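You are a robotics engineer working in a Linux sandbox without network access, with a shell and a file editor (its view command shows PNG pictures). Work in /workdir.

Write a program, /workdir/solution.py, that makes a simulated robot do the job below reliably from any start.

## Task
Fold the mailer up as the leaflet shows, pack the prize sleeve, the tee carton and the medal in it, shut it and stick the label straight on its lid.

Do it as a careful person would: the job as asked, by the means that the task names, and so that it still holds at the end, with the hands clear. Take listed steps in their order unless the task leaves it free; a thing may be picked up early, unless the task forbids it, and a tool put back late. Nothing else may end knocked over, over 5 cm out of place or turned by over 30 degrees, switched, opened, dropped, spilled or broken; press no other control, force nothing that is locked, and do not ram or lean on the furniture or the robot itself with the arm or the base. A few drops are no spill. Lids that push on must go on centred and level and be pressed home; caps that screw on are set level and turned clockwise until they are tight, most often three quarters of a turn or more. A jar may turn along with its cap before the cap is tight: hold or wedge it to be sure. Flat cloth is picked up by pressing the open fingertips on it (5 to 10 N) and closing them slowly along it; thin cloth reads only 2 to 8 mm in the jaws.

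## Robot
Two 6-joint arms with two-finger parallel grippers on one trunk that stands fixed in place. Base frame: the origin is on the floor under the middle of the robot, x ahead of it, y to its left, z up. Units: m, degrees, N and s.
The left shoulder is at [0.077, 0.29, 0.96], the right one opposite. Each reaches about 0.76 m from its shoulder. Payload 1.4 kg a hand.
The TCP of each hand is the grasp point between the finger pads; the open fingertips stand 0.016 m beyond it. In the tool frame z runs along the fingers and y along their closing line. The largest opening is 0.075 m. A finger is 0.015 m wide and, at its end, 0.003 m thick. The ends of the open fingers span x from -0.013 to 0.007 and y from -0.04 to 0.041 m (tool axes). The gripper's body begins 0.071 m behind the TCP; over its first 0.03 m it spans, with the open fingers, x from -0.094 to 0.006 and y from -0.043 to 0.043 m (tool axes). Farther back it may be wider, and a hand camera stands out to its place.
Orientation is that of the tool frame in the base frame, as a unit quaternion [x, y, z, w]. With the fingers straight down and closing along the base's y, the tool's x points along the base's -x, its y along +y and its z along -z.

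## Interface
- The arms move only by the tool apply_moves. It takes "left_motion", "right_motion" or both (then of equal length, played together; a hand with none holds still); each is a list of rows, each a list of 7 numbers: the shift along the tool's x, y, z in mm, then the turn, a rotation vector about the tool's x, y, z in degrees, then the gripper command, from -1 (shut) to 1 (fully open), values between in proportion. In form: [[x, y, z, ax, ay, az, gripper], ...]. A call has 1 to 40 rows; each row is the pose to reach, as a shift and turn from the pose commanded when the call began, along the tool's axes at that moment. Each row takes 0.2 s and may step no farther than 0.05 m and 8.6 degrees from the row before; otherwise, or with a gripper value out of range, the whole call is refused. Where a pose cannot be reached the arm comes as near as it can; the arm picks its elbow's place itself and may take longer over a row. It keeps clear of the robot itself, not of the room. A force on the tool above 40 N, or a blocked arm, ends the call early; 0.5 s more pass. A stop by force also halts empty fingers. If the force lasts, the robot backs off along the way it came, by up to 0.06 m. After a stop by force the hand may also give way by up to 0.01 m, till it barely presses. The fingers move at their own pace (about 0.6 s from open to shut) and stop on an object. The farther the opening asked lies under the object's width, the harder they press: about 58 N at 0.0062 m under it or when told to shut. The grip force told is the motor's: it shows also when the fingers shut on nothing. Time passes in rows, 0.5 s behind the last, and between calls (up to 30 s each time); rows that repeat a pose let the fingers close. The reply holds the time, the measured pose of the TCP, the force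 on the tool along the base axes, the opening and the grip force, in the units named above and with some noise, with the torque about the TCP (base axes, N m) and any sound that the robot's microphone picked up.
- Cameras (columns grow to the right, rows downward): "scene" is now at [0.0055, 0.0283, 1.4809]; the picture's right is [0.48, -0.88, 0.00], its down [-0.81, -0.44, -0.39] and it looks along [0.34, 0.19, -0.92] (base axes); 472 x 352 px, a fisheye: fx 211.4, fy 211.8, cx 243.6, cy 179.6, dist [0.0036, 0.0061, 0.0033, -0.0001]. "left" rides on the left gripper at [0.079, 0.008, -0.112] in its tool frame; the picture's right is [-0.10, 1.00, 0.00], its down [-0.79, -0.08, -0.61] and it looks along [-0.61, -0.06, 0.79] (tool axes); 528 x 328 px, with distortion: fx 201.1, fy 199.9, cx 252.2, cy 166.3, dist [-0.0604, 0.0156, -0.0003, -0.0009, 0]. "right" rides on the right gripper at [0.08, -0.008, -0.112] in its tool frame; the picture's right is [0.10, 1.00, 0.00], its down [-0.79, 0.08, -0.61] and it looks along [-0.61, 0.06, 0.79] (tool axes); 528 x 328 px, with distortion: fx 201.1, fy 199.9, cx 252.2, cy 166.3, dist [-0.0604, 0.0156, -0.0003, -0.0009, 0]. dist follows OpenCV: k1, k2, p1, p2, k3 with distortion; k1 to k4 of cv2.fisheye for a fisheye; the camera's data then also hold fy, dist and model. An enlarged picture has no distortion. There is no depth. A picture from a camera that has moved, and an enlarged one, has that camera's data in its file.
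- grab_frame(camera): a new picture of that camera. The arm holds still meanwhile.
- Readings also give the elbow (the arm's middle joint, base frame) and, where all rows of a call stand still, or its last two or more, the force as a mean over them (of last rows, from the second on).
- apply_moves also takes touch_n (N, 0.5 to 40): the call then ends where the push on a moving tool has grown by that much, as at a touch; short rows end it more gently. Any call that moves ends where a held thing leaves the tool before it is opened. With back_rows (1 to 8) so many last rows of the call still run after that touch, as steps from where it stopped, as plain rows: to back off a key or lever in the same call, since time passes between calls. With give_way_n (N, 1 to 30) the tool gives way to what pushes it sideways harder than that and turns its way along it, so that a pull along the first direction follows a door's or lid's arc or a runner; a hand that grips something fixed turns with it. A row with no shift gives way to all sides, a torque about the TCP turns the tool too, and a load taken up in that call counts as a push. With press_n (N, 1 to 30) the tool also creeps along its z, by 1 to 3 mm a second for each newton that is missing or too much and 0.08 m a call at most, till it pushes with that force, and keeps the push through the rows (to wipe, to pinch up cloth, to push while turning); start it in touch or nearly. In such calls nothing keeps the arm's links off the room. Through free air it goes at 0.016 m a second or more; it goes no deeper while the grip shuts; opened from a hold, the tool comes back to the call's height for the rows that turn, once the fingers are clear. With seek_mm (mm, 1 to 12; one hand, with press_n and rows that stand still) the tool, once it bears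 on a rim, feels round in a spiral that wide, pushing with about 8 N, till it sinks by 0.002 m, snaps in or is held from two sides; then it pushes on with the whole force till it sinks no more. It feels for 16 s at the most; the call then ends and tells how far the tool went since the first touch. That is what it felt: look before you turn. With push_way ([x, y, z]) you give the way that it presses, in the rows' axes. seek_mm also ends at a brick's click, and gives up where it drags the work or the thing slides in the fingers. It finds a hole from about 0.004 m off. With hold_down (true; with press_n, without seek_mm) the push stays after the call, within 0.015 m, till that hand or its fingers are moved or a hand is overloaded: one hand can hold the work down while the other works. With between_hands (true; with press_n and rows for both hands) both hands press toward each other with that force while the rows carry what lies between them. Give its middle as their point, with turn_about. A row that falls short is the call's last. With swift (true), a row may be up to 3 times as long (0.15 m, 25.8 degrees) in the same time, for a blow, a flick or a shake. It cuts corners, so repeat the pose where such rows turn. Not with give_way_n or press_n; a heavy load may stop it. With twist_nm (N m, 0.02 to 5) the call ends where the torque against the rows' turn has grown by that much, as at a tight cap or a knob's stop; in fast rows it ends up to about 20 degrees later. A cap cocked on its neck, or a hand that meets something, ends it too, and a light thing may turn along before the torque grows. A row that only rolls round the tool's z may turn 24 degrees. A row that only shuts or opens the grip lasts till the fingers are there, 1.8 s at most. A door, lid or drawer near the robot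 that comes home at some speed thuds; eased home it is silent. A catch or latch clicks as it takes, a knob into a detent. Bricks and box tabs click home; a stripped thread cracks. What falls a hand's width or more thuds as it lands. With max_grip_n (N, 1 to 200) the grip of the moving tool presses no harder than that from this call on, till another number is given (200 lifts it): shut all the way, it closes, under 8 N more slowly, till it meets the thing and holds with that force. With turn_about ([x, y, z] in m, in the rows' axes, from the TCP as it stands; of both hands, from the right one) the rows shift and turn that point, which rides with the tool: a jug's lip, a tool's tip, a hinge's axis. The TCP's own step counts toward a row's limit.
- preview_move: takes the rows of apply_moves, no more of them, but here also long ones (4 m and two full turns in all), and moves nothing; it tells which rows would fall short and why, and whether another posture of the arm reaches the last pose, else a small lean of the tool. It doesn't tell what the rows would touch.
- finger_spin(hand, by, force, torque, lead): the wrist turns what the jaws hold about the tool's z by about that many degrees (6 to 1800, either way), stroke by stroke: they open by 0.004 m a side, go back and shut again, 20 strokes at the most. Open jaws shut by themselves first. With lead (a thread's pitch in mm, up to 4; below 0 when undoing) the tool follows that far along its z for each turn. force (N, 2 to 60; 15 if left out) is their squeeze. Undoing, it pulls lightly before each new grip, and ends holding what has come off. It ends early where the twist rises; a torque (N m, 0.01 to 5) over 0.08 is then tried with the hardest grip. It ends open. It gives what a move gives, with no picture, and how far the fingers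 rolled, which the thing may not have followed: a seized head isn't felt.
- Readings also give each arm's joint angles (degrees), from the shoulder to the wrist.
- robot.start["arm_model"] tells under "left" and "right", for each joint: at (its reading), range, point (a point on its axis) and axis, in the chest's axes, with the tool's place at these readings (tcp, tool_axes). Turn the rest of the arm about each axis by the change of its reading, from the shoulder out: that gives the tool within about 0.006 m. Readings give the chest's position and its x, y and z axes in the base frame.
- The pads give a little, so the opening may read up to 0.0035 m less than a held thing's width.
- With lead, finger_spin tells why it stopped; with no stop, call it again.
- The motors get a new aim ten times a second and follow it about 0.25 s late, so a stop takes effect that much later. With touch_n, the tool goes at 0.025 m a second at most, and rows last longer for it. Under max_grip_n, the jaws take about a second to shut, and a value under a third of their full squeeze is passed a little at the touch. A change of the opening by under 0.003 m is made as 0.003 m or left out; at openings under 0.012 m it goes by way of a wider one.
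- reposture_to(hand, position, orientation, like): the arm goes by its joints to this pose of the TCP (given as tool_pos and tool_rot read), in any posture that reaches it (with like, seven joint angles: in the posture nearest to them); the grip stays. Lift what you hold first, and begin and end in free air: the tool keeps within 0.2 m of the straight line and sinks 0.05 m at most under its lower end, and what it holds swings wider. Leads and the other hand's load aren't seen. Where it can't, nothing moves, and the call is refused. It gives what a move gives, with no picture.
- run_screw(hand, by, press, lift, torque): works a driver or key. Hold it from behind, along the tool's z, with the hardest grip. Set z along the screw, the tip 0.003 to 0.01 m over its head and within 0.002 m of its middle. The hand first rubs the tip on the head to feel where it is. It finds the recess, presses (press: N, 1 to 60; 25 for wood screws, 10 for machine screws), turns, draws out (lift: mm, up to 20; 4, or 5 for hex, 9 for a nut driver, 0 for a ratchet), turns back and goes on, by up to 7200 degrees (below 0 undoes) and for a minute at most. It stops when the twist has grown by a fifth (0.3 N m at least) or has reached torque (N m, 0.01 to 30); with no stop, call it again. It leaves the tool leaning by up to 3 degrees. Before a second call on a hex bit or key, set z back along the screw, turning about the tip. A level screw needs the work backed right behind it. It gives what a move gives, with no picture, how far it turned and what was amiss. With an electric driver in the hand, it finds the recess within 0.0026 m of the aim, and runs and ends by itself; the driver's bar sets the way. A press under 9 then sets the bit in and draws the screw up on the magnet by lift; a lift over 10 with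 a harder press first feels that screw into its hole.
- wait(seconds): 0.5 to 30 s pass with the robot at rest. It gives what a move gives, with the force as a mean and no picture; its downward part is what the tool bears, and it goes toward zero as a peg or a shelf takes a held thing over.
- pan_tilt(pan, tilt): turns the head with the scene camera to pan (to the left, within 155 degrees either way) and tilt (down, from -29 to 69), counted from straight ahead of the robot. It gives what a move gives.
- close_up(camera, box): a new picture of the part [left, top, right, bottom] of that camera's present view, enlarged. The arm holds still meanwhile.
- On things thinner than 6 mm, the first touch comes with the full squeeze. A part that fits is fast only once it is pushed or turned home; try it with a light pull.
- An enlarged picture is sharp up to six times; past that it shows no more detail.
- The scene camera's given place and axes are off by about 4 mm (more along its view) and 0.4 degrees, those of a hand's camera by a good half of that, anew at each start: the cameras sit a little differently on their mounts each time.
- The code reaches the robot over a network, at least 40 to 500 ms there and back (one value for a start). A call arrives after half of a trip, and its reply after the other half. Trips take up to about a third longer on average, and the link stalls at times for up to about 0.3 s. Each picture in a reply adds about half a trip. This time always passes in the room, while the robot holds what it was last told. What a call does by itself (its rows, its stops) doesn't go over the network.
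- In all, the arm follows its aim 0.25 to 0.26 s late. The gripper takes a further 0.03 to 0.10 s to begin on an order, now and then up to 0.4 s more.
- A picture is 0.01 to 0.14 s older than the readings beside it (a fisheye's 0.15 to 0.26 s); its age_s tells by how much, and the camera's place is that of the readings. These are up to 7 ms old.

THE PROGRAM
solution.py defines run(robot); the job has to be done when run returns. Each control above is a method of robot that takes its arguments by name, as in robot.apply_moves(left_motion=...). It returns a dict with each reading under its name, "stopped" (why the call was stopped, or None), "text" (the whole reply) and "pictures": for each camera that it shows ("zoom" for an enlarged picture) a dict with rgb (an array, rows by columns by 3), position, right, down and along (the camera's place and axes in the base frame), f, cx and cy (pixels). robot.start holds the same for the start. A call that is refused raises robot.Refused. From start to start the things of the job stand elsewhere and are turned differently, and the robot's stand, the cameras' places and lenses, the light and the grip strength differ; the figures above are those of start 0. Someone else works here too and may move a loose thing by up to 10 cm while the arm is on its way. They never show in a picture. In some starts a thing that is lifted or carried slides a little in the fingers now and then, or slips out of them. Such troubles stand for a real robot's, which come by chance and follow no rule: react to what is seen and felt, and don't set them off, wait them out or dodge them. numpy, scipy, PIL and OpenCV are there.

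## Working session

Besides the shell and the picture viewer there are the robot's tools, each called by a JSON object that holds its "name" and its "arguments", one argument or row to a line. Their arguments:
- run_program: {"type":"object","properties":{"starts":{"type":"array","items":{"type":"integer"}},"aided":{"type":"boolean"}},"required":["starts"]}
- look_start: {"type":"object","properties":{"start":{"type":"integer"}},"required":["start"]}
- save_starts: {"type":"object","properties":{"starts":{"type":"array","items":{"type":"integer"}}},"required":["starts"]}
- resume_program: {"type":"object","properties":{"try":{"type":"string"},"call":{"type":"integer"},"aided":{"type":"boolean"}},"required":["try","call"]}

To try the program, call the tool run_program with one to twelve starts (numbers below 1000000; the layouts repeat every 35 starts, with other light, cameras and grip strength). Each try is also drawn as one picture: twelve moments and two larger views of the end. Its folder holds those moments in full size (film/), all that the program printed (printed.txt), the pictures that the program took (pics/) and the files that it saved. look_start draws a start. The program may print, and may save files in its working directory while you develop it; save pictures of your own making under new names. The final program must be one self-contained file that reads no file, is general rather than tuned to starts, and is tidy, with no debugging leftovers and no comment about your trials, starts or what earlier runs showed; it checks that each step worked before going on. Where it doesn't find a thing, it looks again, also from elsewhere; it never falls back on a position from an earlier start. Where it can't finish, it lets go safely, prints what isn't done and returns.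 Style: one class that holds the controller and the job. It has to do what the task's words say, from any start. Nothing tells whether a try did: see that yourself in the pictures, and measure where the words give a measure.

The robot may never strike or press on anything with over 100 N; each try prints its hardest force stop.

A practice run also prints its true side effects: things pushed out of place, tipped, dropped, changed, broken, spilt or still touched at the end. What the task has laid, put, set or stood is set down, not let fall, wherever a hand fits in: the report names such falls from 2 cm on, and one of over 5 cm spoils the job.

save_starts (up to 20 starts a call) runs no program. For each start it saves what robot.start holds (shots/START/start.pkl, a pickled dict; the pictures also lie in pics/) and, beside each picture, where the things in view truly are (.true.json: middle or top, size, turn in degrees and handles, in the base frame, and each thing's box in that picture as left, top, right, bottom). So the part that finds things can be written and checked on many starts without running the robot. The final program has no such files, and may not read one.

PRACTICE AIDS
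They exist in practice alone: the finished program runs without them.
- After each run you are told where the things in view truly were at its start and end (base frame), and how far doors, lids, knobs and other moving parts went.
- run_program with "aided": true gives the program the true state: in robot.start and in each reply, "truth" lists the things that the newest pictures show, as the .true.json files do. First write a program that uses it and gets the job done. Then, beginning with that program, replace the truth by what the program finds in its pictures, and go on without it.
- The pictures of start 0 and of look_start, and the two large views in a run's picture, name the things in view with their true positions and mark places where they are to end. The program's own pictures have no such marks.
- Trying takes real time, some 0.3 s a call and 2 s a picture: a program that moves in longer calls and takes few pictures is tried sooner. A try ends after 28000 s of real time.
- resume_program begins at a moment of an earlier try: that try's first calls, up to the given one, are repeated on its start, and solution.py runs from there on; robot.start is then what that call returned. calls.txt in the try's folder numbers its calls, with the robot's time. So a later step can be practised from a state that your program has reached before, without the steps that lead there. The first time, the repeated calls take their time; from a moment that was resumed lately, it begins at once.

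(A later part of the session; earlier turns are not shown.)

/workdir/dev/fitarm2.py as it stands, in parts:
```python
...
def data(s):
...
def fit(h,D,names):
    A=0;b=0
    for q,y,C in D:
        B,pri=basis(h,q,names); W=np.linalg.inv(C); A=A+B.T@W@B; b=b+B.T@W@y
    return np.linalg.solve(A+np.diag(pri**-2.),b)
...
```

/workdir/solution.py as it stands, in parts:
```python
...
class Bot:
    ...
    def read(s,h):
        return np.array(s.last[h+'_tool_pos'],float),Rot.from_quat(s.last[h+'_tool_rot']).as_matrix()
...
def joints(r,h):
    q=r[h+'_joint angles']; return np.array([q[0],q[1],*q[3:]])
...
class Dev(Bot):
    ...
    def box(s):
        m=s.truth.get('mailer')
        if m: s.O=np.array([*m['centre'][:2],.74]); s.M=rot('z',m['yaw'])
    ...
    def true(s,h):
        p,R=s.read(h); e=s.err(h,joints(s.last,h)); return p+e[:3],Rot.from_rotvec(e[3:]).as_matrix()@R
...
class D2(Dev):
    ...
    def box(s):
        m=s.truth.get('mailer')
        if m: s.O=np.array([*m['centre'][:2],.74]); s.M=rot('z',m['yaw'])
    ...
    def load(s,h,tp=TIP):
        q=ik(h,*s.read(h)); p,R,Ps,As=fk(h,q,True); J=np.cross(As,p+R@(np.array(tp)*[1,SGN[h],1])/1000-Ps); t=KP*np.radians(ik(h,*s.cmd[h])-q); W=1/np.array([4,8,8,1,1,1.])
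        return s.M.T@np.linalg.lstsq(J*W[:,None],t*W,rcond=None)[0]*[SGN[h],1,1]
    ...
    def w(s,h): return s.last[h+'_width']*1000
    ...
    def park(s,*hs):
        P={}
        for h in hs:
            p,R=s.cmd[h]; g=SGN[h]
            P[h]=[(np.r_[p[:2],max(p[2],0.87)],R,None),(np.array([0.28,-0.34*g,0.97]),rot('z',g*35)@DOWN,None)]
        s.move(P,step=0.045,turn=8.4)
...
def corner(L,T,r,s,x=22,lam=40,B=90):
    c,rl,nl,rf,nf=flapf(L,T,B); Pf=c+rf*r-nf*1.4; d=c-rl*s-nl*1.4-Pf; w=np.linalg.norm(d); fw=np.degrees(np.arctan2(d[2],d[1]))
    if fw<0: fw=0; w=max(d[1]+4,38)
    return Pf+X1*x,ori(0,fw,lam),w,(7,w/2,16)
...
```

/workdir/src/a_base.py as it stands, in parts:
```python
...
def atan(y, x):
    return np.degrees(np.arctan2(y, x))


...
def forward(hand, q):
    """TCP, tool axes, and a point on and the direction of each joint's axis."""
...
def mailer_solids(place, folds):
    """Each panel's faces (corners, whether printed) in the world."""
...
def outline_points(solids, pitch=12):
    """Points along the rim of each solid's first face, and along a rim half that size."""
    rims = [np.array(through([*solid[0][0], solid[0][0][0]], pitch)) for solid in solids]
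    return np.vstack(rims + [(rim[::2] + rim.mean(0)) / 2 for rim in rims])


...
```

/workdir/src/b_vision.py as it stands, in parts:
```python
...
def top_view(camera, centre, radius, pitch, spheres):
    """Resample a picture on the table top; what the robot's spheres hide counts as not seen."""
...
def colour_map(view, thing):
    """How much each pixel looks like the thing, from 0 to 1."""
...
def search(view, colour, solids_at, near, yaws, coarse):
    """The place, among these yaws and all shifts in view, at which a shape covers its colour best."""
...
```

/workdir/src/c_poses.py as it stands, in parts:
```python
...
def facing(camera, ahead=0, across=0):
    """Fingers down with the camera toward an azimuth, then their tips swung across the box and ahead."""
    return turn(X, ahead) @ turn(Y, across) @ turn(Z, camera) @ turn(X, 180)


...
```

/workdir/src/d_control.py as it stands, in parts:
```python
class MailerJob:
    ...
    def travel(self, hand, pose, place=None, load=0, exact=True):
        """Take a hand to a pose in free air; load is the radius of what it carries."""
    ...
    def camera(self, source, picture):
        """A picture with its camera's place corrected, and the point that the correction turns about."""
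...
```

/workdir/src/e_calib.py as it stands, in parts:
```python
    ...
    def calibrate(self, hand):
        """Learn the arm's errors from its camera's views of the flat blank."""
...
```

View /workdir/t.png

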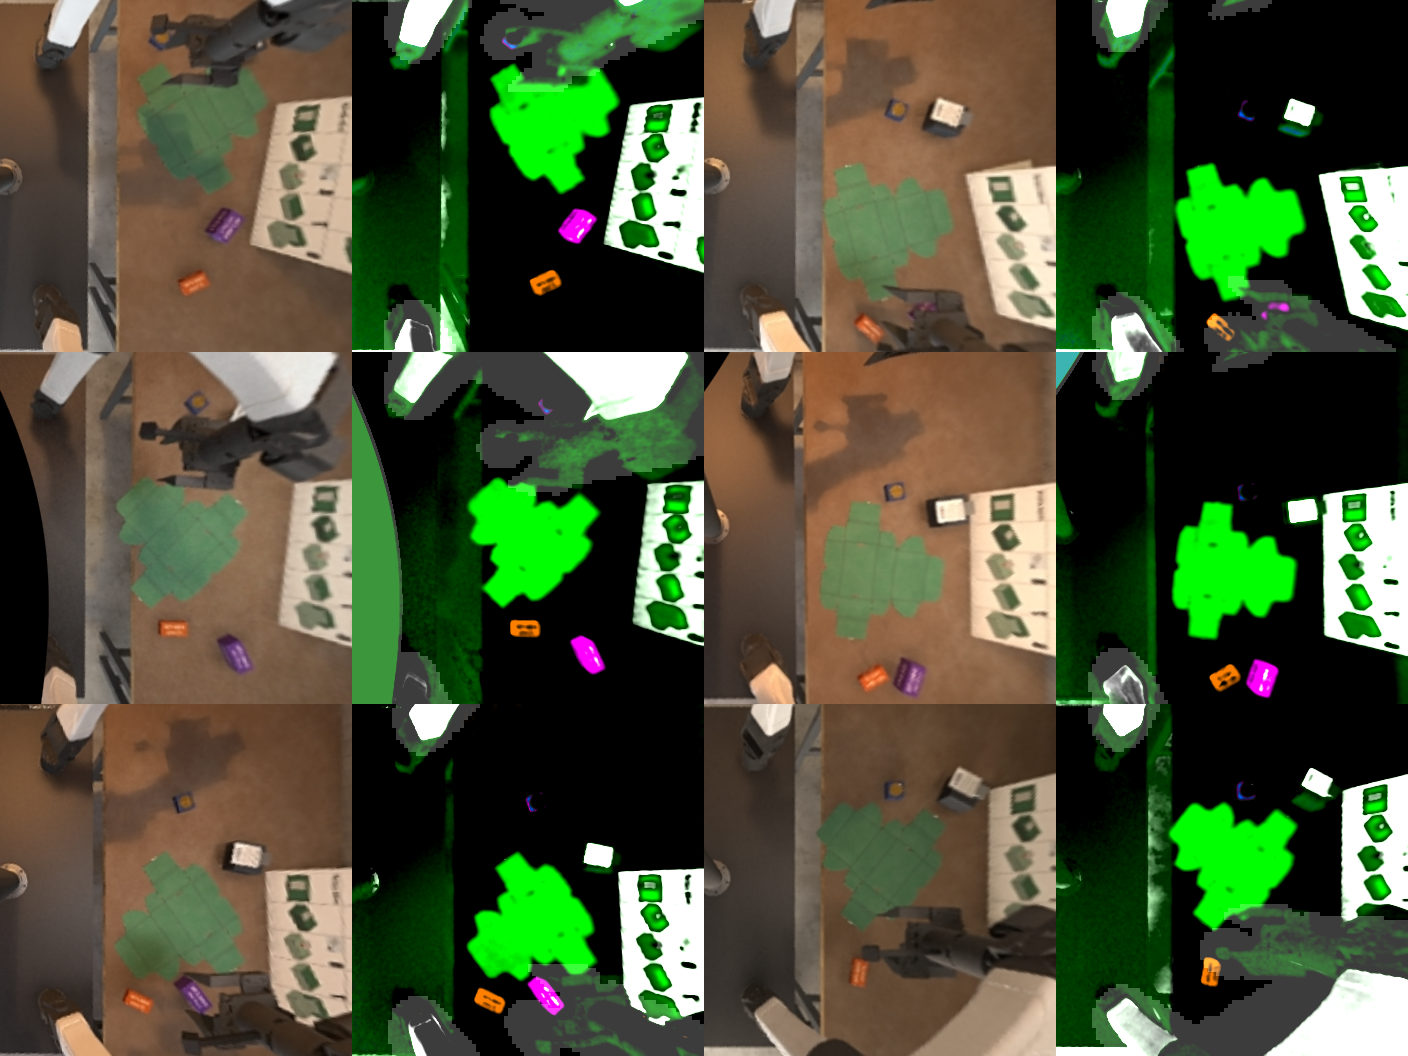

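```bash
cd /workdir/src; cat > f_look.py <<'E'
    # ------------------------------------------------------------ finding things

    def overview(self):
        """Top view of the whole table."""
        self.scene = self.call('grab_frame', camera='scene')['pictures']['scene']
        centres, radii = (np.concatenate(part) for part in zip(*map(self.spheres, HANDS)))
        return top_view(self.camera('scene', self.scene)[0], (480, 0), 640, 3, (centres, radii * 1.15 + 4))

    def watch(self, **doubts):
        """Measure the mailer's place and folds; doubts give the ranges of folds that are not known roughly."""
        view = self.view('scene', outline_points(mailer_solids(self.box, self.folds)), 35)
        colour = colour_map(view, 'mailer')
        place = search(view, colour, lambda p: mailer_solids(p, self.folds), self.box, self.box[2] + np.arange(-12, 13, 4), 4)
        self.box, _, self.matched = fit(view, colour, lambda p: mailer_solids(p, self.folds), place, (20, 20, 10))

    def survey(self):
        self.call('pan_tilt', pan=0, tilt=60)
        self.park(*sorted(HANDS, key=lambda hand: SIDE[hand] * self.read(hand)[0][1]))
        view = self.overview()
        self.box = search(view, colour_map(view, 'mailer'), lambda p: mailer_solids(p, {}), np.array([480, 0]), range(-180, 180, 8), 4)
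        white = (colour_map(view, 'label') * view.seen > 0.5) & (view.corner[0] + np.arange(len(view.seen)) * view.pitch > 500)
        _, parts, stats, _ = cv2.connectedComponentsWithStats(np.uint8(white))
        self.leaflet = cKDTree(view.corner + view.pitch * np.argwhere(parts == 1 + stats[1:, 4].argmax())[:, ::-1])
        self.watch()
        view = self.view('scene', outline_points(mailer_solids(self.box, {})), 35)
        self.scene_error = self.camera_error(view, view.eye, [4, 4, 6, 0.4, 0.4, 0.4])[0]

E
cat > z_dev.py <<'E'


# ================================================================ development only
import pickle, time, traceback, os
np.set_printoptions(precision=1, suppress=True, linewidth=220)
LOG = open('log.txt', 'w')
def log(*a): print(*a, file=LOG, flush=True)
SHORT = {'front wall': 'front', 'back wall': 'back', 'lid': 'lid', 'tuck flap': 'flap'}
for _s in HANDS:
    for _k, _v in {'outer wall': 'outer', 'wall top': 'top', 'inner wall': 'inner', 'front ear': 'front ear', 'back ear': 'back ear', 'lid wing': 'wing'}.items(): SHORT[f'{_s} {_k}'] = f'{_s} {_v}'
def abbr(n): return {'front': 'F', 'back': 'B', 'lid': 'L', 'flap': 'T'}.get(n) or n[0].upper() + ''.join(w[0] for w in n.split()[1:])
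class Dev(MailerJob):
    n = 0; truth = {}; npic = 0
    def say(self, *a): log(f'[{self.n} {self.reply["time_s"]:.0f}s]', *a)
    def call(self, control, **k):
        try: r = super().call(control, **k)
        except Exception as e:
            self.say('REFUSED', str(e)[:300]); raise
        self.n += 1
        if control in ('apply_moves', 'wait'):
            for line in r['text'].split('\n'):
                key = line.split(':')[0]
                if not (key.startswith(('time_s', 'left_', 'right_', 'chest', 'head pan', 'truth', 'stops so far')) or 'joints allow' in key): self.say('  !', line[:200])
        if r.get('pictures') and control in ('grab_frame', 'close_up'):
            self.truth = {t['name']: t for t in r.get('truth') or []}
            pic = dict(next(iter(r['pictures'].values()))); pic['rgb'] = cv2.imencode('.png', pic['rgb'][:, :, ::-1])[1]
            with open(f'p_{self.n:04d}.pkl', 'wb') as f:
                pickle.dump(dict(source=k['camera'], control=control, picture=pic, reply={a: b for a, b in self.reply.items() if a not in ('pictures', 'arm_model', 'text')}, truth=self.truth, state=self.state(False)), f)
        return r
    def state(self, full=True):
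        s = {k: v for k, v in self.__dict__.items() if k not in ('robot', 'reply', 'scene', 'truth', 'leaflet')}
        if full and self.leaflet is not None: s['leaflet'] = self.leaflet.data[::7].round().astype(np.int16)
        return s
    def settle(self, hand):
        e0 = self.read(hand)[0] - forward(hand, self.joints[hand])[0]; n = self.n; super().settle(hand)
        if self.n > n + 1: self.say('settle', hand, e0, '->', self.read(hand)[0] - forward(hand, self.joints[hand])[0])
    def camera_error(self, view, pivot, spread):
        r = super().camera_error(view, pivot, spread); self.say('cam', r[0], 'sd', np.sqrt(np.diag(r[1]))[:3], round(r[2], 2), 'lag', [self.read(h)[0] - forward(h, self.joints[h])[0] for h in HANDS]); return r
    def feel_table(self, hand):
        super().feel_table(hand); self.say('feel', hand, np.array(self.heights))
E
cat > x1.py <<'E'
def run(robot):
    t0 = time.time(); j = Dev(robot); j.survey(); j.say(j.box, j.matched, j.truth.get('mailer'))
    j.overview(); T = dict(j.truth)
    for n in ('prize sleeve', 'tee carton', 'medal', 'label'):
        if n in T: j.view('scene', [np.array(T[n]['centre']) * 1000 - TABLE], 110)
    for h in HANDS:
        try: j.calibrate(h)
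        except RuntimeError as e: j.say(e)
        j.say(j.box, j.matched, j.errors[h] * np.r_[[1] * 6, [10] * 4, [1] * 11]); j.feel_table(h)
    for n, h in (('prize sleeve', 'left'), ('tee carton', 'left'), ('medal', 'right'), ('label', 'right')):
        if n in T:
            p = np.array(T[n]['centre']) * 1000 - TABLE; yaw = atan(p[1] + 300 * SIDE[h], p[0] - 60) - 90
            j.travel(h, Pose((0, -30, 125 if n == 'label' else 95), facing(-90, 28), 72), (p[0], p[1], yaw)); j.view(h, [p], 120)
    j.say('real', time.time() - t0)
E
cat > ../dev/mk2 <<'E'
#!/bin/bash
cd /workdir/src; cat [a-w]_*.py z_dev.py "$@" > ../solution.py
E
chmod +x ../dev/mk2; cd ..; dev/mk2 x1.py
cat > dev/dry2.py <<'E'
# dry run with a stub robot that draws the program's own belief
import os,sys,pickle,json,glob,numpy as np,cv2
from scipy.spatial.transform import Rotation as Rot
src=open('/workdir/solution.py').read(); S=sys.argv[1]; st=pickle.load(open(f'/workdir/shots/{S}/start.pkl','rb'))
os.makedirs('/tmp/dry',exist_ok=True); os.chdir('/tmp/dry'); G={}; exec(compile(src,'/workdir/solution.py','exec'),G)
class R:
    class Refused(Exception): pass
    def __init__(s):
        s.s=dict(st); s.s['truth']=[t for f in glob.glob(f'/workdir/shots/{S}/pics/*.true.json') for t in json.load(open(f))['things']]; s.start=s.s; s.s['text']='time_s: click'; s.s['stopped']=None; s.n=0
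    def apply_moves(s,**k):
        s.n+=1; s.s=dict(s.s)
        for h in('left','right'):
            rows=k.get(h+'_motion')
            if not rows: continue
            assert len(rows)<=40
            p=np.array(s.s[h+'_tool_pos']); R0=Rot.from_quat(s.s[h+'_tool_rot']); r=rows[-1]
            s.s[h+'_tool_pos']=list(p+R0.apply(r[:3])/1000); s.s[h+'_tool_rot']=list((R0*Rot.from_rotvec(np.radians(r[3:6]))).as_quat()); s.s[h+"_width"]=max((r[6]+1)*0.0375,0.002); n=len(rows)
        s.s['time_s']+=n*0.2+0.7
        return s.s
    def other(s,**k):
        s.n+=1; s.s['time_s']+=k.get('seconds',.4); r=dict(s.s); c=k.get('camera','scene'); r['pictures']={'zoom' if 'box' in k else c:st['pictures'][c]}; return r
    def __getattr__(s,n): return s.other
r=R(); G['run'](r); print('calls',r.n,'time',round(r.s['time_s']))
E
time python3 dev/dry2.py 22; cut -c1-150 /tmp/dry/log.txt | tail -12
```

```text
calls 76 time 128
[40 64s] cam [25.9 -3.3  3.  -0.6 -2.1 -2.7] sd [1.3 2.9 2.3] 0.81 lag [array([-0.5, -0.2,  2.8]), array([-0.5,  1.7, -0.3])]
[42 67s] cam [-3.9  4.9 -1.9  0.  -0.2 -0.6] sd [7.5 6.  7.7] 0.78 lag [array([-0.5, -0.2,  2.8]), array([-0.2, -0.7,  0.9])]
[44 70s] cam [ 0.7  2.2 -6.9 -1.1 -0.5  1. ] sd [1.4 2.9 2.7] 0.79 lag [array([-0.5, -0.2,  2.8]), array([-0.9,  0.1,  0.6])]
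[46 74s] cam [-0.6  3.2 -3.  -0.6 -0.2 -0.7] sd [1.2 3.  2.9] 0.82 lag [array([-0.5, -0.2,  2.8]), array([-0.2,  0.9, -0.1])]
[48 79s] cam [-0.6  4.   0.4  0.  -0.3 -0.2] sd [1.2 2.8 2.2] 0.83 lag [array([-0.5, -0.2,  2.8]), array([ 2. ,  0.6, -0.2])]
[50 82s] cam [ 0.1  1.4 -1.8 -0.1 -0.1 -0.3] sd [1.2 3.  2.8] 0.82 lag [array([-0.5, -0.2,  2.8]), array([-0.7,  0.5, -0.4])]
[52 86s] cam [-0.1  0.9  0.1 -0.2 -0.2 -0. ] sd [1.2 2.7 2.2] 0.82 lag [array([-0.5, -0.2,  2.8]), array([ 0.5, -0.7, -0.5])]
[54 88s] cam [-0.6  1.3  0.1 -0.5  0.1 -0.2] sd [2.1 3.1 3.5] 0.74 lag [array([-0.5, -0.2,  2.8]), array([-0.5,  0.1, -0. ])]
[56 91s] cam [ 1.1  1.3 -1.   0.1 -0.1 -0.1] sd [2.9 5.5 6.3] 0.86 lag [array([-0.5, -0.2,  2.8]), array([-0.9, -0.3,  0.2])]
[58 96s] [383.9 127.  -83.4] 0.7671232876712328 [-2.7  0.9 -0.3  0.1 -0.   0.   0.   0.8  1.3 13.1  3.3 13.6 -2.9 -0.8 -1.7 -0.3 -0.1  0.9  0.   0.   
[65 113s] feel right [-24.  -47.7 -17. ]
[76 128s] real 9.92839241027832
real	0m10.497s
user	0m10.751s
sys	0m0.292s
```

{"name": "run_program", "arguments": {
  "starts": [0,3,10,17,19,20],
  "aided": true
}}

```text
start 0: the program ran to its end; ended at 150 s after 82 calls; force stops 0; side effects: none; picture: runs/069_start0/film.png
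truly, at the start (base frame, m): mailer middle [0.488, -0.029, 0.741], turned 128.0 degrees; prize sleeve middle [0.713, 0.239, 0.761], turned 170.0 degrees; mailer inside top [0.485, -0.032, 0.743], turned 128.0 degrees; tee carton middle [0.38, 0.276, 0.749], turned 98.0 degrees; medal middle [0.486, -0.264, 0.749], turned 179.0 degrees; label middle [0.644, -0.265, 0.804], turned -62.0 degrees; mailer right inner wall middle [0.38, 0.108, 0.741], turned to -0.0 degrees (shut 90.0, open 0.0); mailer right wall top middle [0.399, 0.083, 0.741], turned to -0.0 degrees (shut 90.0, open 0.0); mailer right outer wall middle [0.419, 0.058, 0.741], turned to -0.0 degrees (shut 90.0, open 0.0); mailer right back ear middle [0.366, 0.003, 0.741], turned to 0.0 degrees (shut 90.0, open 0.0); mailer right lid wing middle [0.31, -0.052, 0.741], turned to 0.0 degrees (shut 90.0, open 0.0); mailer right front ear middle [0.485, 0.097, 0.741], turned to -0.0 degrees (shut 90.0, open 0.0); mailer back wall middle [0.427, -0.078, 0.741], turned to -0.0 degrees (shut 90.0, open 0.0); mailer lid middle [0.368, -0.125, 0.741], turned to -0.0 degrees (shut 90.0, open 0.0); mailer front wall middle [0.549, 0.019, 0.741], turned to 0.0 degrees (shut 90.0, open 0.0); mailer tuck flap middle [0.311, -0.169, 0.741], turned to -0.0 degrees (shut 90.0, open 0.0)
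truly, at the end (base frame, m): mailer middle [0.49, -0.029, 0.742], turned 128.0 degrees; prize sleeve middle [0.713, 0.239, 0.761], turned 170.0 degrees; mailer inside top [0.487, -0.032, 0.743], turned 128.0 degrees; tee carton middle [0.38, 0.276, 0.749], turned 98.0 degrees; medal middle [0.486, -0.264, 0.749], turned 179.0 degrees; label middle [0.644, -0.265, 0.804], turned -62.0 degrees; label block middle [0.669, -0.252, 0.772], turned -62.0 degrees; mailer left inner wall middle [0.598, -0.167, 0.742], turned to -0.0 degrees (shut 90.0, open 0.0); mailer left wall top middle [0.579, -0.142, 0.742], turned to -0.0 degrees (shut 90.0, open 0.0); mailer left outer wall middle [0.559, -0.117, 0.742], turned to 0.0 degrees (shut 90.0, open 0.0); mailer left back ear middle [0.493, -0.156, 0.742], turned to 0.0 degrees (shut 90.0, open 0.0); mailer right inner wall middle [0.381, 0.108, 0.742], turned to -0.0 degrees (shut 90.0, open 0.0); mailer right wall top middle [0.401, 0.084, 0.742], turned to -0.0 degrees (shut 90.0, open 0.0); mailer left lid wing middle [0.427, -0.197, 0.742], turned to 0.0 degrees (shut 90.0, open 0.0); mailer left front ear middle [0.612, -0.062, 0.742], turned to 0.0 degrees (shut 90.0, open 0.0); mailer right front ear middle [0.487, 0.097, 0.742], turned to 0.0 degrees (shut 90.0, open 0.0)
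truly, parts that move: mailer right inner wall turns from 90 (shut) to 0 (open) degrees: -0 at the start, -0 to -0 on the way, -0 at the end; mailer right wall top turns from 90 (shut) to 0 (open) degrees: -0 at the start, -0 to -0 on the way, -0 at the end; mailer right outer wall turns from 90 (shut) to 0 (open) degrees: -0 at the start, -0 to -0 on the way, 0 at the end; mailer right back ear turns from 90 (shut) to 0 (open) degrees: 0 at the start, 0 to 0 on the way, 0 at the end; mailer right lid wing turns from 90 (shut) to 0 (open) degrees: 0 at the start, 0 to 0 on the way, 0 at the end; mailer right front ear turns from 90 (shut) to 0 (open) degrees: -0 at the start, -0 to -0 on the way, 0 at the end; mailer back wall turns from 90 (shut) to 0 (open) degrees: -0 at the start, -0 to -0 on the way, 0 at the end; mailer lid turns from 90 (shut) to 0 (open) degrees: -0 at the start, -0 to -0 on the way, -0 at the end

start 3: the program ran to its end; ended at 149 s after 81 calls; force stops 0; side effects: none; picture: runs/069_start3/film.png
truly, at the start (base frame, m): mailer middle [0.353, -0.045, 0.741], turned -68.0 degrees; prize sleeve middle [0.523, 0.247, 0.761], turned -86.0 degrees; mailer inside top [0.357, -0.043, 0.743], turned -68.0 degrees; tee carton middle [0.343, 0.263, 0.749], turned 36.0 degrees; medal middle [0.25, -0.315, 0.749], turned -64.0 degrees; label middle [0.401, -0.306, 0.804], turned -83.0 degrees; mailer left inner wall middle [0.287, 0.117, 0.741], turned to -0.0 degrees (shut 90.0, open 0.0); mailer left wall top middle [0.299, 0.088, 0.741], turned to -0.0 degrees (shut 90.0, open 0.0); mailer right front ear middle [0.321, -0.167, 0.741], turned to -0.0 degrees (shut 90.0, open 0.0); mailer left outer wall middle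 [0.311, 0.059, 0.741], turned to -0.0 degrees (shut 90.0, open 0.0); mailer right wall top middle [0.407, -0.178, 0.741], turned to -0.0 degrees (shut 90.0, open 0.0); mailer left back ear middle [0.385, 0.078, 0.741], turned to 0.0 degrees (shut 90.0, open 0.0); mailer right outer wall middle [0.395, -0.148, 0.741], turned to -0.0 degrees (shut 90.0, open 0.0); mailer right inner wall middle [0.419, -0.207, 0.741], turned to -0.0 degrees (shut 90.0, open 0.0); label block middle [0.429, -0.303, 0.772], turned -83.0 degrees; mailer left front ear middle [0.244, 0.02, 0.741], turned to -0.0 degrees (shut 90.0, open 0.0)
truly, at the end (base frame, m): mailer middle [0.355, -0.045, 0.742], turned -68.0 degrees; prize sleeve middle [0.523, 0.247, 0.761], turned -86.0 degrees; mailer inside top [0.358, -0.043, 0.743], turned -68.0 degrees; tee carton middle [0.343, 0.263, 0.749], turned 36.0 degrees; medal middle [0.25, -0.315, 0.749], turned -64.0 degrees; label middle [0.401, -0.306, 0.804], turned -83.0 degrees; mailer left inner wall middle [0.288, 0.117, 0.742], turned to -0.0 degrees (shut 90.0, open 0.0); mailer left wall top middle [0.3, 0.088, 0.742], turned to -0.0 degrees (shut 90.0, open 0.0); mailer left back ear middle [0.387, 0.078, 0.742], turned to 0.0 degrees (shut 90.0, open 0.0); mailer left outer wall middle [0.312, 0.059, 0.742], turned to 0.0 degrees (shut 90.0, open 0.0); mailer left lid wing middle [0.462, 0.099, 0.742], turned to 0.0 degrees (shut 90.0, open 0.0); label block middle [0.429, -0.303, 0.772], turned -83.0 degrees; mailer right front ear middle [0.322, -0.167, 0.742], turned to 0.0 degrees (shut 90.0, open 0.0); mailer left front ear middle [0.246, 0.02, 0.742], turned to 0.0 degrees (shut 90.0, open 0.0); mailer right inner wall middle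 [0.421, -0.207, 0.742], turned to -0.0 degrees (shut 90.0, open 0.0); mailer right wall top middle [0.409, -0.178, 0.742], turned to -0.0 degrees (shut 90.0, open 0.0)
truly, parts that move: mailer left inner wall turns from 90 (shut) to 0 (open) degrees: -0 at the start, -0 to -0 on the way, -0 at the end; mailer left wall top turns from 90 (shut) to 0 (open) degrees: -0 at the start, -0 to -0 on the way, -0 at the end; mailer right front ear turns from 90 (shut) to 0 (open) degrees: -0 at the start, -0 to -0 on the way, 0 at the end; mailer left outer wall turns from 90 (shut) to 0 (open) degrees: -0 at the start, -0 to -0 on the way, 0 at the end; mailer right wall top turns from 90 (shut) to 0 (open) degrees: -0 at the start, -0 to -0 on the way, -0 at the end; mailer left back ear turns from 90 (shut) to 0 (open) degrees: 0 at the start, 0 to 0 on the way, 0 at the end; mailer right outer wall turns from 90 (shut) to 0 (open) degrees: -0 at the start, -0 to -0 on the way, 0 at the end; mailer right inner wall turns from 90 (shut) to 0 (open) degrees: -0 at the start, -0 to -0 on the way, -0 at the end

start 10: the program ran to its end; ended at 143 s after 82 calls; force stops 0; side effects: none; picture: runs/069_start10/film.png
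truly, at the start (base frame, m): mailer middle [0.491, 0.071, 0.741], turned 135.0 degrees; prize sleeve middle [0.613, 0.367, 0.761], turned -116.0 degrees; mailer inside top [0.488, 0.068, 0.743], turned 135.0 degrees; tee carton middle [0.44, 0.299, 0.749], turned -179.0 degrees; medal middle [0.506, -0.362, 0.749], turned -42.0 degrees; label middle [0.61, -0.3, 0.804], turned -64.0 degrees; mailer tuck flap middle [0.332, -0.089, 0.741], turned to -0.0 degrees (shut 90.0, open 0.0); mailer lid middle [0.383, -0.038, 0.741], turned to -0.0 degrees (shut 90.0, open 0.0); mailer left lid wing middle [0.448, -0.103, 0.741], turned to 0.0 degrees (shut 90.0, open 0.0); mailer right lid wing middle [0.317, 0.027, 0.741], turned to 0.0 degrees (shut 90.0, open 0.0); mailer back wall middle [0.436, 0.016, 0.741], turned to -0.0 degrees (shut 90.0, open 0.0); mailer left back ear middle [0.509, -0.054, 0.741], turned to 0.0 degrees (shut 90.0, open 0.0); mailer right back ear middle [0.365, 0.088, 0.741], turned to 0.0 degrees (shut 90.0, open 0.0); mailer left outer wall middle [0.57, -0.008, 0.741], turned to -0.0 degrees (shut 90.0, open 0.0); mailer right outer wall middle [0.411, 0.15, 0.741], turned to -0.0 degrees (shut 90.0, open 0.0); mailer left wall top middle [0.593, -0.03, 0.741], turned to -0.0 degrees (shut 90.0, open 0.0)
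truly, at the end (base frame, m): mailer middle [0.492, 0.071, 0.742], turned 135.0 degrees; prize sleeve middle [0.613, 0.367, 0.761], turned -116.0 degrees; mailer inside top [0.489, 0.068, 0.743], turned 135.0 degrees; tee carton middle [0.44, 0.299, 0.749], turned -179.0 degrees; medal middle [0.506, -0.362, 0.749], turned -42.0 degrees; label middle [0.61, -0.3, 0.804], turned -64.0 degrees; label block middle [0.635, -0.288, 0.772], turned -64.0 degrees; mailer right inner wall middle [0.368, 0.194, 0.742], turned to 0.0 degrees (shut 90.0, open 0.0); mailer right front ear middle [0.474, 0.196, 0.742], turned to 0.0 degrees (shut 90.0, open 0.0); mailer right wall top middle [0.39, 0.172, 0.742], turned to 0.0 degrees (shut 90.0, open 0.0); mailer right outer wall middle [0.412, 0.15, 0.742], turned to 0.0 degrees (shut 90.0, open 0.0); mailer right back ear middle [0.366, 0.088, 0.742], turned to 0.0 degrees (shut 90.0, open 0.0); mailer front wall middle [0.546, 0.126, 0.742], turned to 0.0 degrees (shut 90.0, open 0.0); mailer left lid wing middle [0.449, -0.103, 0.742], turned to 0.0 degrees (shut 90.0, open 0.0); mailer left inner wall middle [0.616, -0.052, 0.742], turned to -0.0 degrees (shut 90.0, open 0.0); mailer left back ear middle [0.51, -0.054, 0.742], turned to 0.0 degrees (shut 90.0, open 0.0)
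truly, parts that move: mailer tuck flap turns from 90 (shut) to 0 (open) degrees: -0 at the start, -0 to -0 on the way, -0 at the end; mailer lid turns from 90 (shut) to 0 (open) degrees: -0 at the start, -0 to -0 on the way, 0 at the end; mailer left lid wing turns from 90 (shut) to 0 (open) degrees: 0 at the start, 0 to 0 on the way, 0 at the end; mailer right lid wing turns from 90 (shut) to 0 (open) degrees: 0 at the start, 0 to 0 on the way, 0 at the end; mailer back wall turns from 90 (shut) to 0 (open) degrees: -0 at the start, -0 to -0 on the way, -0 at the end; mailer left back ear turns from 90 (shut) to 0 (open) degrees: 0 at the start, 0 to 0 on the way, 0 at the end; mailer right back ear turns from 90 (shut) to 0 (open) degrees: 0 at the start, 0 to 0 on the way, 0 at the end; mailer left outer wall turns from 90 (shut) to 0 (open) degrees: -0 at the start, -0 to -0 on the way, 0 at the end

start 17: the program ran to its end; ended at 142 s after 78 calls; force stops 0; side effects: none; picture: runs/069_start17/film.png
truly, at the start (base frame, m): mailer middle [0.467, 0.063, 0.741], turned 16.0 degrees; prize sleeve middle [0.584, 0.356, 0.761], turned 58.0 degrees; mailer inside top [0.466, 0.067, 0.743], turned 16.0 degrees; tee carton middle [0.414, 0.441, 0.749], turned -123.0 degrees; medal middle [0.408, -0.268, 0.749], turned 116.0 degrees; label middle [0.508, -0.14, 0.804], turned -90.0 degrees; mailer left inner wall middle [0.299, 0.014, 0.741], turned to -0.0 degrees (shut 90.0, open 0.0); mailer left wall top middle [0.329, 0.022, 0.741], turned to -0.0 degrees (shut 90.0, open 0.0); mailer left outer wall middle [0.36, 0.031, 0.741], turned to -0.0 degrees (shut 90.0, open 0.0); mailer left front ear middle [0.391, -0.039, 0.741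], turned to -0.0 degrees (shut 90.0, open 0.0); mailer left lid wing middle [0.335, 0.184, 0.741], turned to 0.0 degrees (shut 90.0, open 0.0); mailer left back ear middle [0.349, 0.107, 0.741], turned to 0.0 degrees (shut 90.0, open 0.0); mailer lid middle [0.424, 0.21, 0.741], turned to -0.0 degrees (shut 90.0, open 0.0); mailer tuck flap middle [0.404, 0.279, 0.741], turned to -0.0 degrees (shut 90.0, open 0.0); mailer back wall middle [0.445, 0.137, 0.741], turned to -0.0 degrees (shut 90.0, open 0.0); mailer front wall middle [0.489, -0.011, 0.741], turned to 0.0 degrees (shut 90.0, open 0.0)
truly, at the end (base frame, m): mailer middle [0.468, 0.063, 0.742], turned 16.0 degrees; prize sleeve middle [0.584, 0.356, 0.761], turned 58.0 degrees; mailer inside top [0.467, 0.067, 0.743], turned 16.0 degrees; tee carton middle [0.414, 0.441, 0.749], turned -123.0 degrees; medal middle [0.408, -0.268, 0.749], turned 116.0 degrees; label middle [0.508, -0.14, 0.804], turned -90.0 degrees; label block middle [0.536, -0.14, 0.772], turned -90.0 degrees; mailer tuck flap middle [0.405, 0.279, 0.742], turned to -0.0 degrees (shut 90.0, open 0.0); mailer left front ear middle [0.393, -0.039, 0.742], turned to 0.0 degrees (shut 90.0, open 0.0); mailer front wall middle [0.49, -0.011, 0.742], turned to 0.0 degrees (shut 90.0, open 0.0); mailer lid middle [0.425, 0.21, 0.742], turned to 0.0 degrees (shut 90.0, open 0.0); mailer right lid wing middle [0.514, 0.236, 0.742], turned to 0.0 degrees (shut 90.0, open 0.0); mailer right front ear middle [0.587, 0.018, 0.742], turned to 0.0 degrees (shut 90.0, open 0.0); mailer left outer wall middle [0.361, 0.031, 0.742], turned to 0.0 degrees (shut 90.0, open 0.0); mailer left lid wing middle [0.336, 0.184, 0.742], turned to 0.0 degrees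 (shut 90.0, open 0.0); mailer left wall top middle [0.33, 0.022, 0.742], turned to -0.0 degrees (shut 90.0, open 0.0)
truly, parts that move: mailer left inner wall turns from 90 (shut) to 0 (open) degrees: -0 at the start, -0 to -0 on the way, -0 at the end; mailer left wall top turns from 90 (shut) to 0 (open) degrees: -0 at the start, -0 to -0 on the way, -0 at the end; mailer left outer wall turns from 90 (shut) to 0 (open) degrees: -0 at the start, -0 to -0 on the way, 0 at the end; mailer left front ear turns from 90 (shut) to 0 (open) degrees: -0 at the start, -0 to -0 on the way, 0 at the end; mailer left lid wing turns from 90 (shut) to 0 (open) degrees: 0 at the start, 0 to 0 on the way, 0 at the end; mailer left back ear turns from 90 (shut) to 0 (open) degrees: 0 at the start, 0 to 0 on the way, 0 at the end; mailer lid turns from 90 (shut) to 0 (open) degrees: -0 at the start, -0 to -0 on the way, 0 at the end; mailer tuck flap turns from 90 (shut) to 0 (open) degrees: -0 at the start, -0 to -0 on the way, -0 at the end

start 19: the program ran to its end; ended at 166 s after 87 calls; force stops 0; side effects: none; picture: runs/069_start19/film.png
truly, at the start (base frame, m): mailer middle [0.334, 0.191, 0.741], turned -114.0 degrees; prize sleeve middle [0.481, 0.346, 0.761], turned 77.0 degrees; mailer inside top [0.337, 0.189, 0.743], turned -114.0 degrees; tee carton middle [0.587, 0.305, 0.749], turned 104.0 degrees; medal middle [0.32, -0.226, 0.749], turned -148.0 degrees; label middle [0.598, -0.077, 0.804], turned -112.0 degrees; mailer right inner wall middle [0.263, 0.031, 0.741], turned to -0.0 degrees (shut 90.0, open 0.0); mailer front wall middle [0.263, 0.222, 0.741], turned to 0.0 degrees (shut 90.0, open 0.0); mailer right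 wall top middle [0.275, 0.059, 0.741], turned to -0.0 degrees (shut 90.0, open 0.0); mailer left front ear middle [0.306, 0.314, 0.741], turned to -0.0 degrees (shut 90.0, open 0.0); mailer right outer wall middle [0.288, 0.088, 0.741], turned to -0.0 degrees (shut 90.0, open 0.0); mailer left outer wall middle [0.379, 0.293, 0.741], turned to -0.0 degrees (shut 90.0, open 0.0); mailer right back ear middle [0.362, 0.067, 0.741], turned to 0.0 degrees (shut 90.0, open 0.0); mailer left wall top middle [0.392, 0.322, 0.741], turned to -0.0 degrees (shut 90.0, open 0.0); mailer right front ear middle [0.223, 0.129, 0.741], turned to -0.0 degrees (shut 90.0, open 0.0); mailer left inner wall middle [0.405, 0.35, 0.741], turned to -0.0 degrees (shut 90.0, open 0.0)
truly, at the end (base frame, m): mailer middle [0.312, 0.166, 0.742], turned -114.0 degrees; prize sleeve middle [0.481, 0.346, 0.761], turned 77.0 degrees; mailer inside top [0.316, 0.164, 0.743], turned -114.0 degrees; tee carton middle [0.587, 0.305, 0.749], turned 104.0 degrees; medal middle [0.32, -0.226, 0.749], turned -148.0 degrees; label middle [0.598, -0.077, 0.804], turned -112.0 degrees; label block middle [0.624, -0.088, 0.772], turned -112.0 degrees; mailer left lid wing middle [0.49, 0.188, 0.742], turned to 0.0 degrees (shut 90.0, open 0.0); mailer left back ear middle [0.423, 0.228, 0.742], turned to 0.0 degrees (shut 90.0, open 0.0); mailer left inner wall middle [0.383, 0.326, 0.742], turned to 0.0 degrees (shut 90.0, open 0.0); mailer left wall top middle [0.371, 0.298, 0.742], turned to 0.0 degrees (shut 90.0, open 0.0); mailer tuck flap middle [0.518, 0.075, 0.741], turned to 0.0 degrees (shut 90.0, open 0.0); mailer left outer wall middle [0.358, 0.268, 0.742], turned to 0.0 degrees (shut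 90.0, open 0.0); mailer right lid wing middle [0.415, 0.019, 0.742], turned to 0.0 degrees (shut 90.0, open 0.0); leaflet middle [0.784, 0.21, 0.873], turned -102.0 degrees; mailer lid middle [0.453, 0.104, 0.742], turned to -0.0 degrees (shut 90.0, open 0.0)
truly, parts that move: mailer right inner wall turns from 90 (shut) to 0 (open) degrees: -0 at the start, -0 to -0 on the way, 0 at the end; mailer front wall turns from 90 (shut) to 0 (open) degrees: 0 at the start, 0 to 0 on the way, 0 at the end; mailer right wall top turns from 90 (shut) to 0 (open) degrees: -0 at the start, -0 to -0 on the way, -0 at the end; mailer left front ear turns from 90 (shut) to 0 (open) degrees: -0 at the start, -0 to -0 on the way, 0 at the end; mailer right outer wall turns from 90 (shut) to 0 (open) degrees: -0 at the start, -0 to -0 on the way, 0 at the end; mailer left outer wall turns from 90 (shut) to 0 (open) degrees: -0 at the start, -0 to -0 on the way, 0 at the end; mailer right back ear turns from 90 (shut) to 0 (open) degrees: 0 at the start, 0 to 0 on the way, 0 at the end; mailer left wall top turns from 90 (shut) to 0 (open) degrees: -0 at the start, -0 to -0 on the way, 0 at the end

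start 20: the program ran to its end; ended at 126 s after 78 calls; force stops 0; side effects: none; picture: runs/069_start20/film.png
truly, at the start (base frame, m): mailer middle [0.311, -0.004, 0.741], turned -60.0 degrees; prize sleeve middle [0.481, 0.324, 0.761], turned 125.0 degrees; mailer inside top [0.314, -0.002, 0.743], turned -60.0 degrees; tee carton middle [0.581, 0.18, 0.749], turned -106.0 degrees; medal middle [0.25, -0.21, 0.749], turned 25.0 degrees; label middle [0.379, -0.257, 0.804], turned -89.0 degrees; label block middle [0.407, -0.257, 0.772], turned -89.0 degrees; mailer left back ear middle [0.325, 0.122, 0.741], turned to 0.0 degrees (shut 90.0, open 0.0); mailer right inner wall middle [0.399, -0.154, 0.741], turned to -0.0 degrees (shut 90.0, open 0.0); mailer left outer wall middle [0.254, 0.093, 0.741], turned to -0.0 degrees (shut 90.0, open 0.0); mailer right wall top middle [0.384, -0.128, 0.741], turned to -0.0 degrees (shut 90.0, open 0.0); mailer right front ear middle [0.296, -0.129, 0.741], turned to -0.0 degrees (shut 90.0, open 0.0); mailer left wall top middle [0.238, 0.12, 0.741], turned to -0.0 degrees (shut 90.0, open 0.0); mailer right outer wall middle [0.367, -0.1, 0.741], turned to -0.0 degrees (shut 90.0, open 0.0); mailer left lid wing middle [0.396, 0.154, 0.741], turned to 0.0 degrees (shut 90.0, open 0.0); mailer back wall middle [0.378, 0.036, 0.741], turned to -0.0 degrees (shut 90.0, open 0.0)
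truly, at the end (base frame, m): mailer middle [0.311, -0.003, 0.742], turned -60.0 degrees; prize sleeve middle [0.481, 0.324, 0.761], turned 125.0 degrees; mailer inside top [0.315, -0.001, 0.743], turned -60.0 degrees; tee carton middle [0.581, 0.18, 0.749], turned -106.0 degrees; medal middle [0.25, -0.21, 0.749], turned 25.0 degrees; label middle [0.379, -0.257, 0.804], turned -89.0 degrees; label block middle [0.407, -0.257, 0.772], turned -89.0 degrees; mailer tuck flap middle [0.506, 0.111, 0.742], turned to -0.0 degrees (shut 90.0, open 0.0); mailer right inner wall middle [0.4, -0.154, 0.742], turned to -0.0 degrees (shut 90.0, open 0.0); mailer right wall top middle [0.384, -0.127, 0.742], turned to -0.0 degrees (shut 90.0, open 0.0); mailer left lid wing middle [0.397, 0.154, 0.742], turned to 0.0 degrees (shut 90.0, open 0.0); mailer right front ear middle [0.297, -0.129, 0.742], turned to 0.0 degrees (shut 90.0, open 0.0); mailer lid middle [0.444, 0.075, 0.742], turned to 0.0 degrees (shut 90.0, open 0.0); mailer right outer wall middle [0.368, -0.1, 0.742], turned to 0.0 degrees (shut 90.0, open 0.0); mailer right lid wing middle [0.491, -0.005, 0.742], turned to 0.0 degrees (shut 90.0, open 0.0); mailer right back ear middle [0.428, -0.052, 0.742], turned to 0.0 degrees (shut 90.0, open 0.0)
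truly, parts that move: mailer left back ear turns from 90 (shut) to 0 (open) degrees: 0 at the start, 0 to 0 on the way, 0 at the end; mailer right inner wall turns from 90 (shut) to 0 (open) degrees: -0 at the start, -0 to -0 on the way, -0 at the end; mailer left outer wall turns from 90 (shut) to 0 (open) degrees: -0 at the start, -0 to -0 on the way, 0 at the end; mailer right wall top turns from 90 (shut) to 0 (open) degrees: -0 at the start, -0 to -0 on the way, -0 at the end; mailer right front ear turns from 90 (shut) to 0 (open) degrees: -0 at the start, -0 to -0 on the way, 0 at the end; mailer left wall top turns from 90 (shut) to 0 (open) degrees: -0 at the start, -0 to -0 on the way, -0 at the end; mailer right outer wall turns from 90 (shut) to 0 (open) degrees: -0 at the start, -0 to -0 on the way, 0 at the end; mailer left lid wing turns from 90 (shut) to 0 (open) degrees: 0 at the start, 0 to 0 on the way, 0 at the end
```

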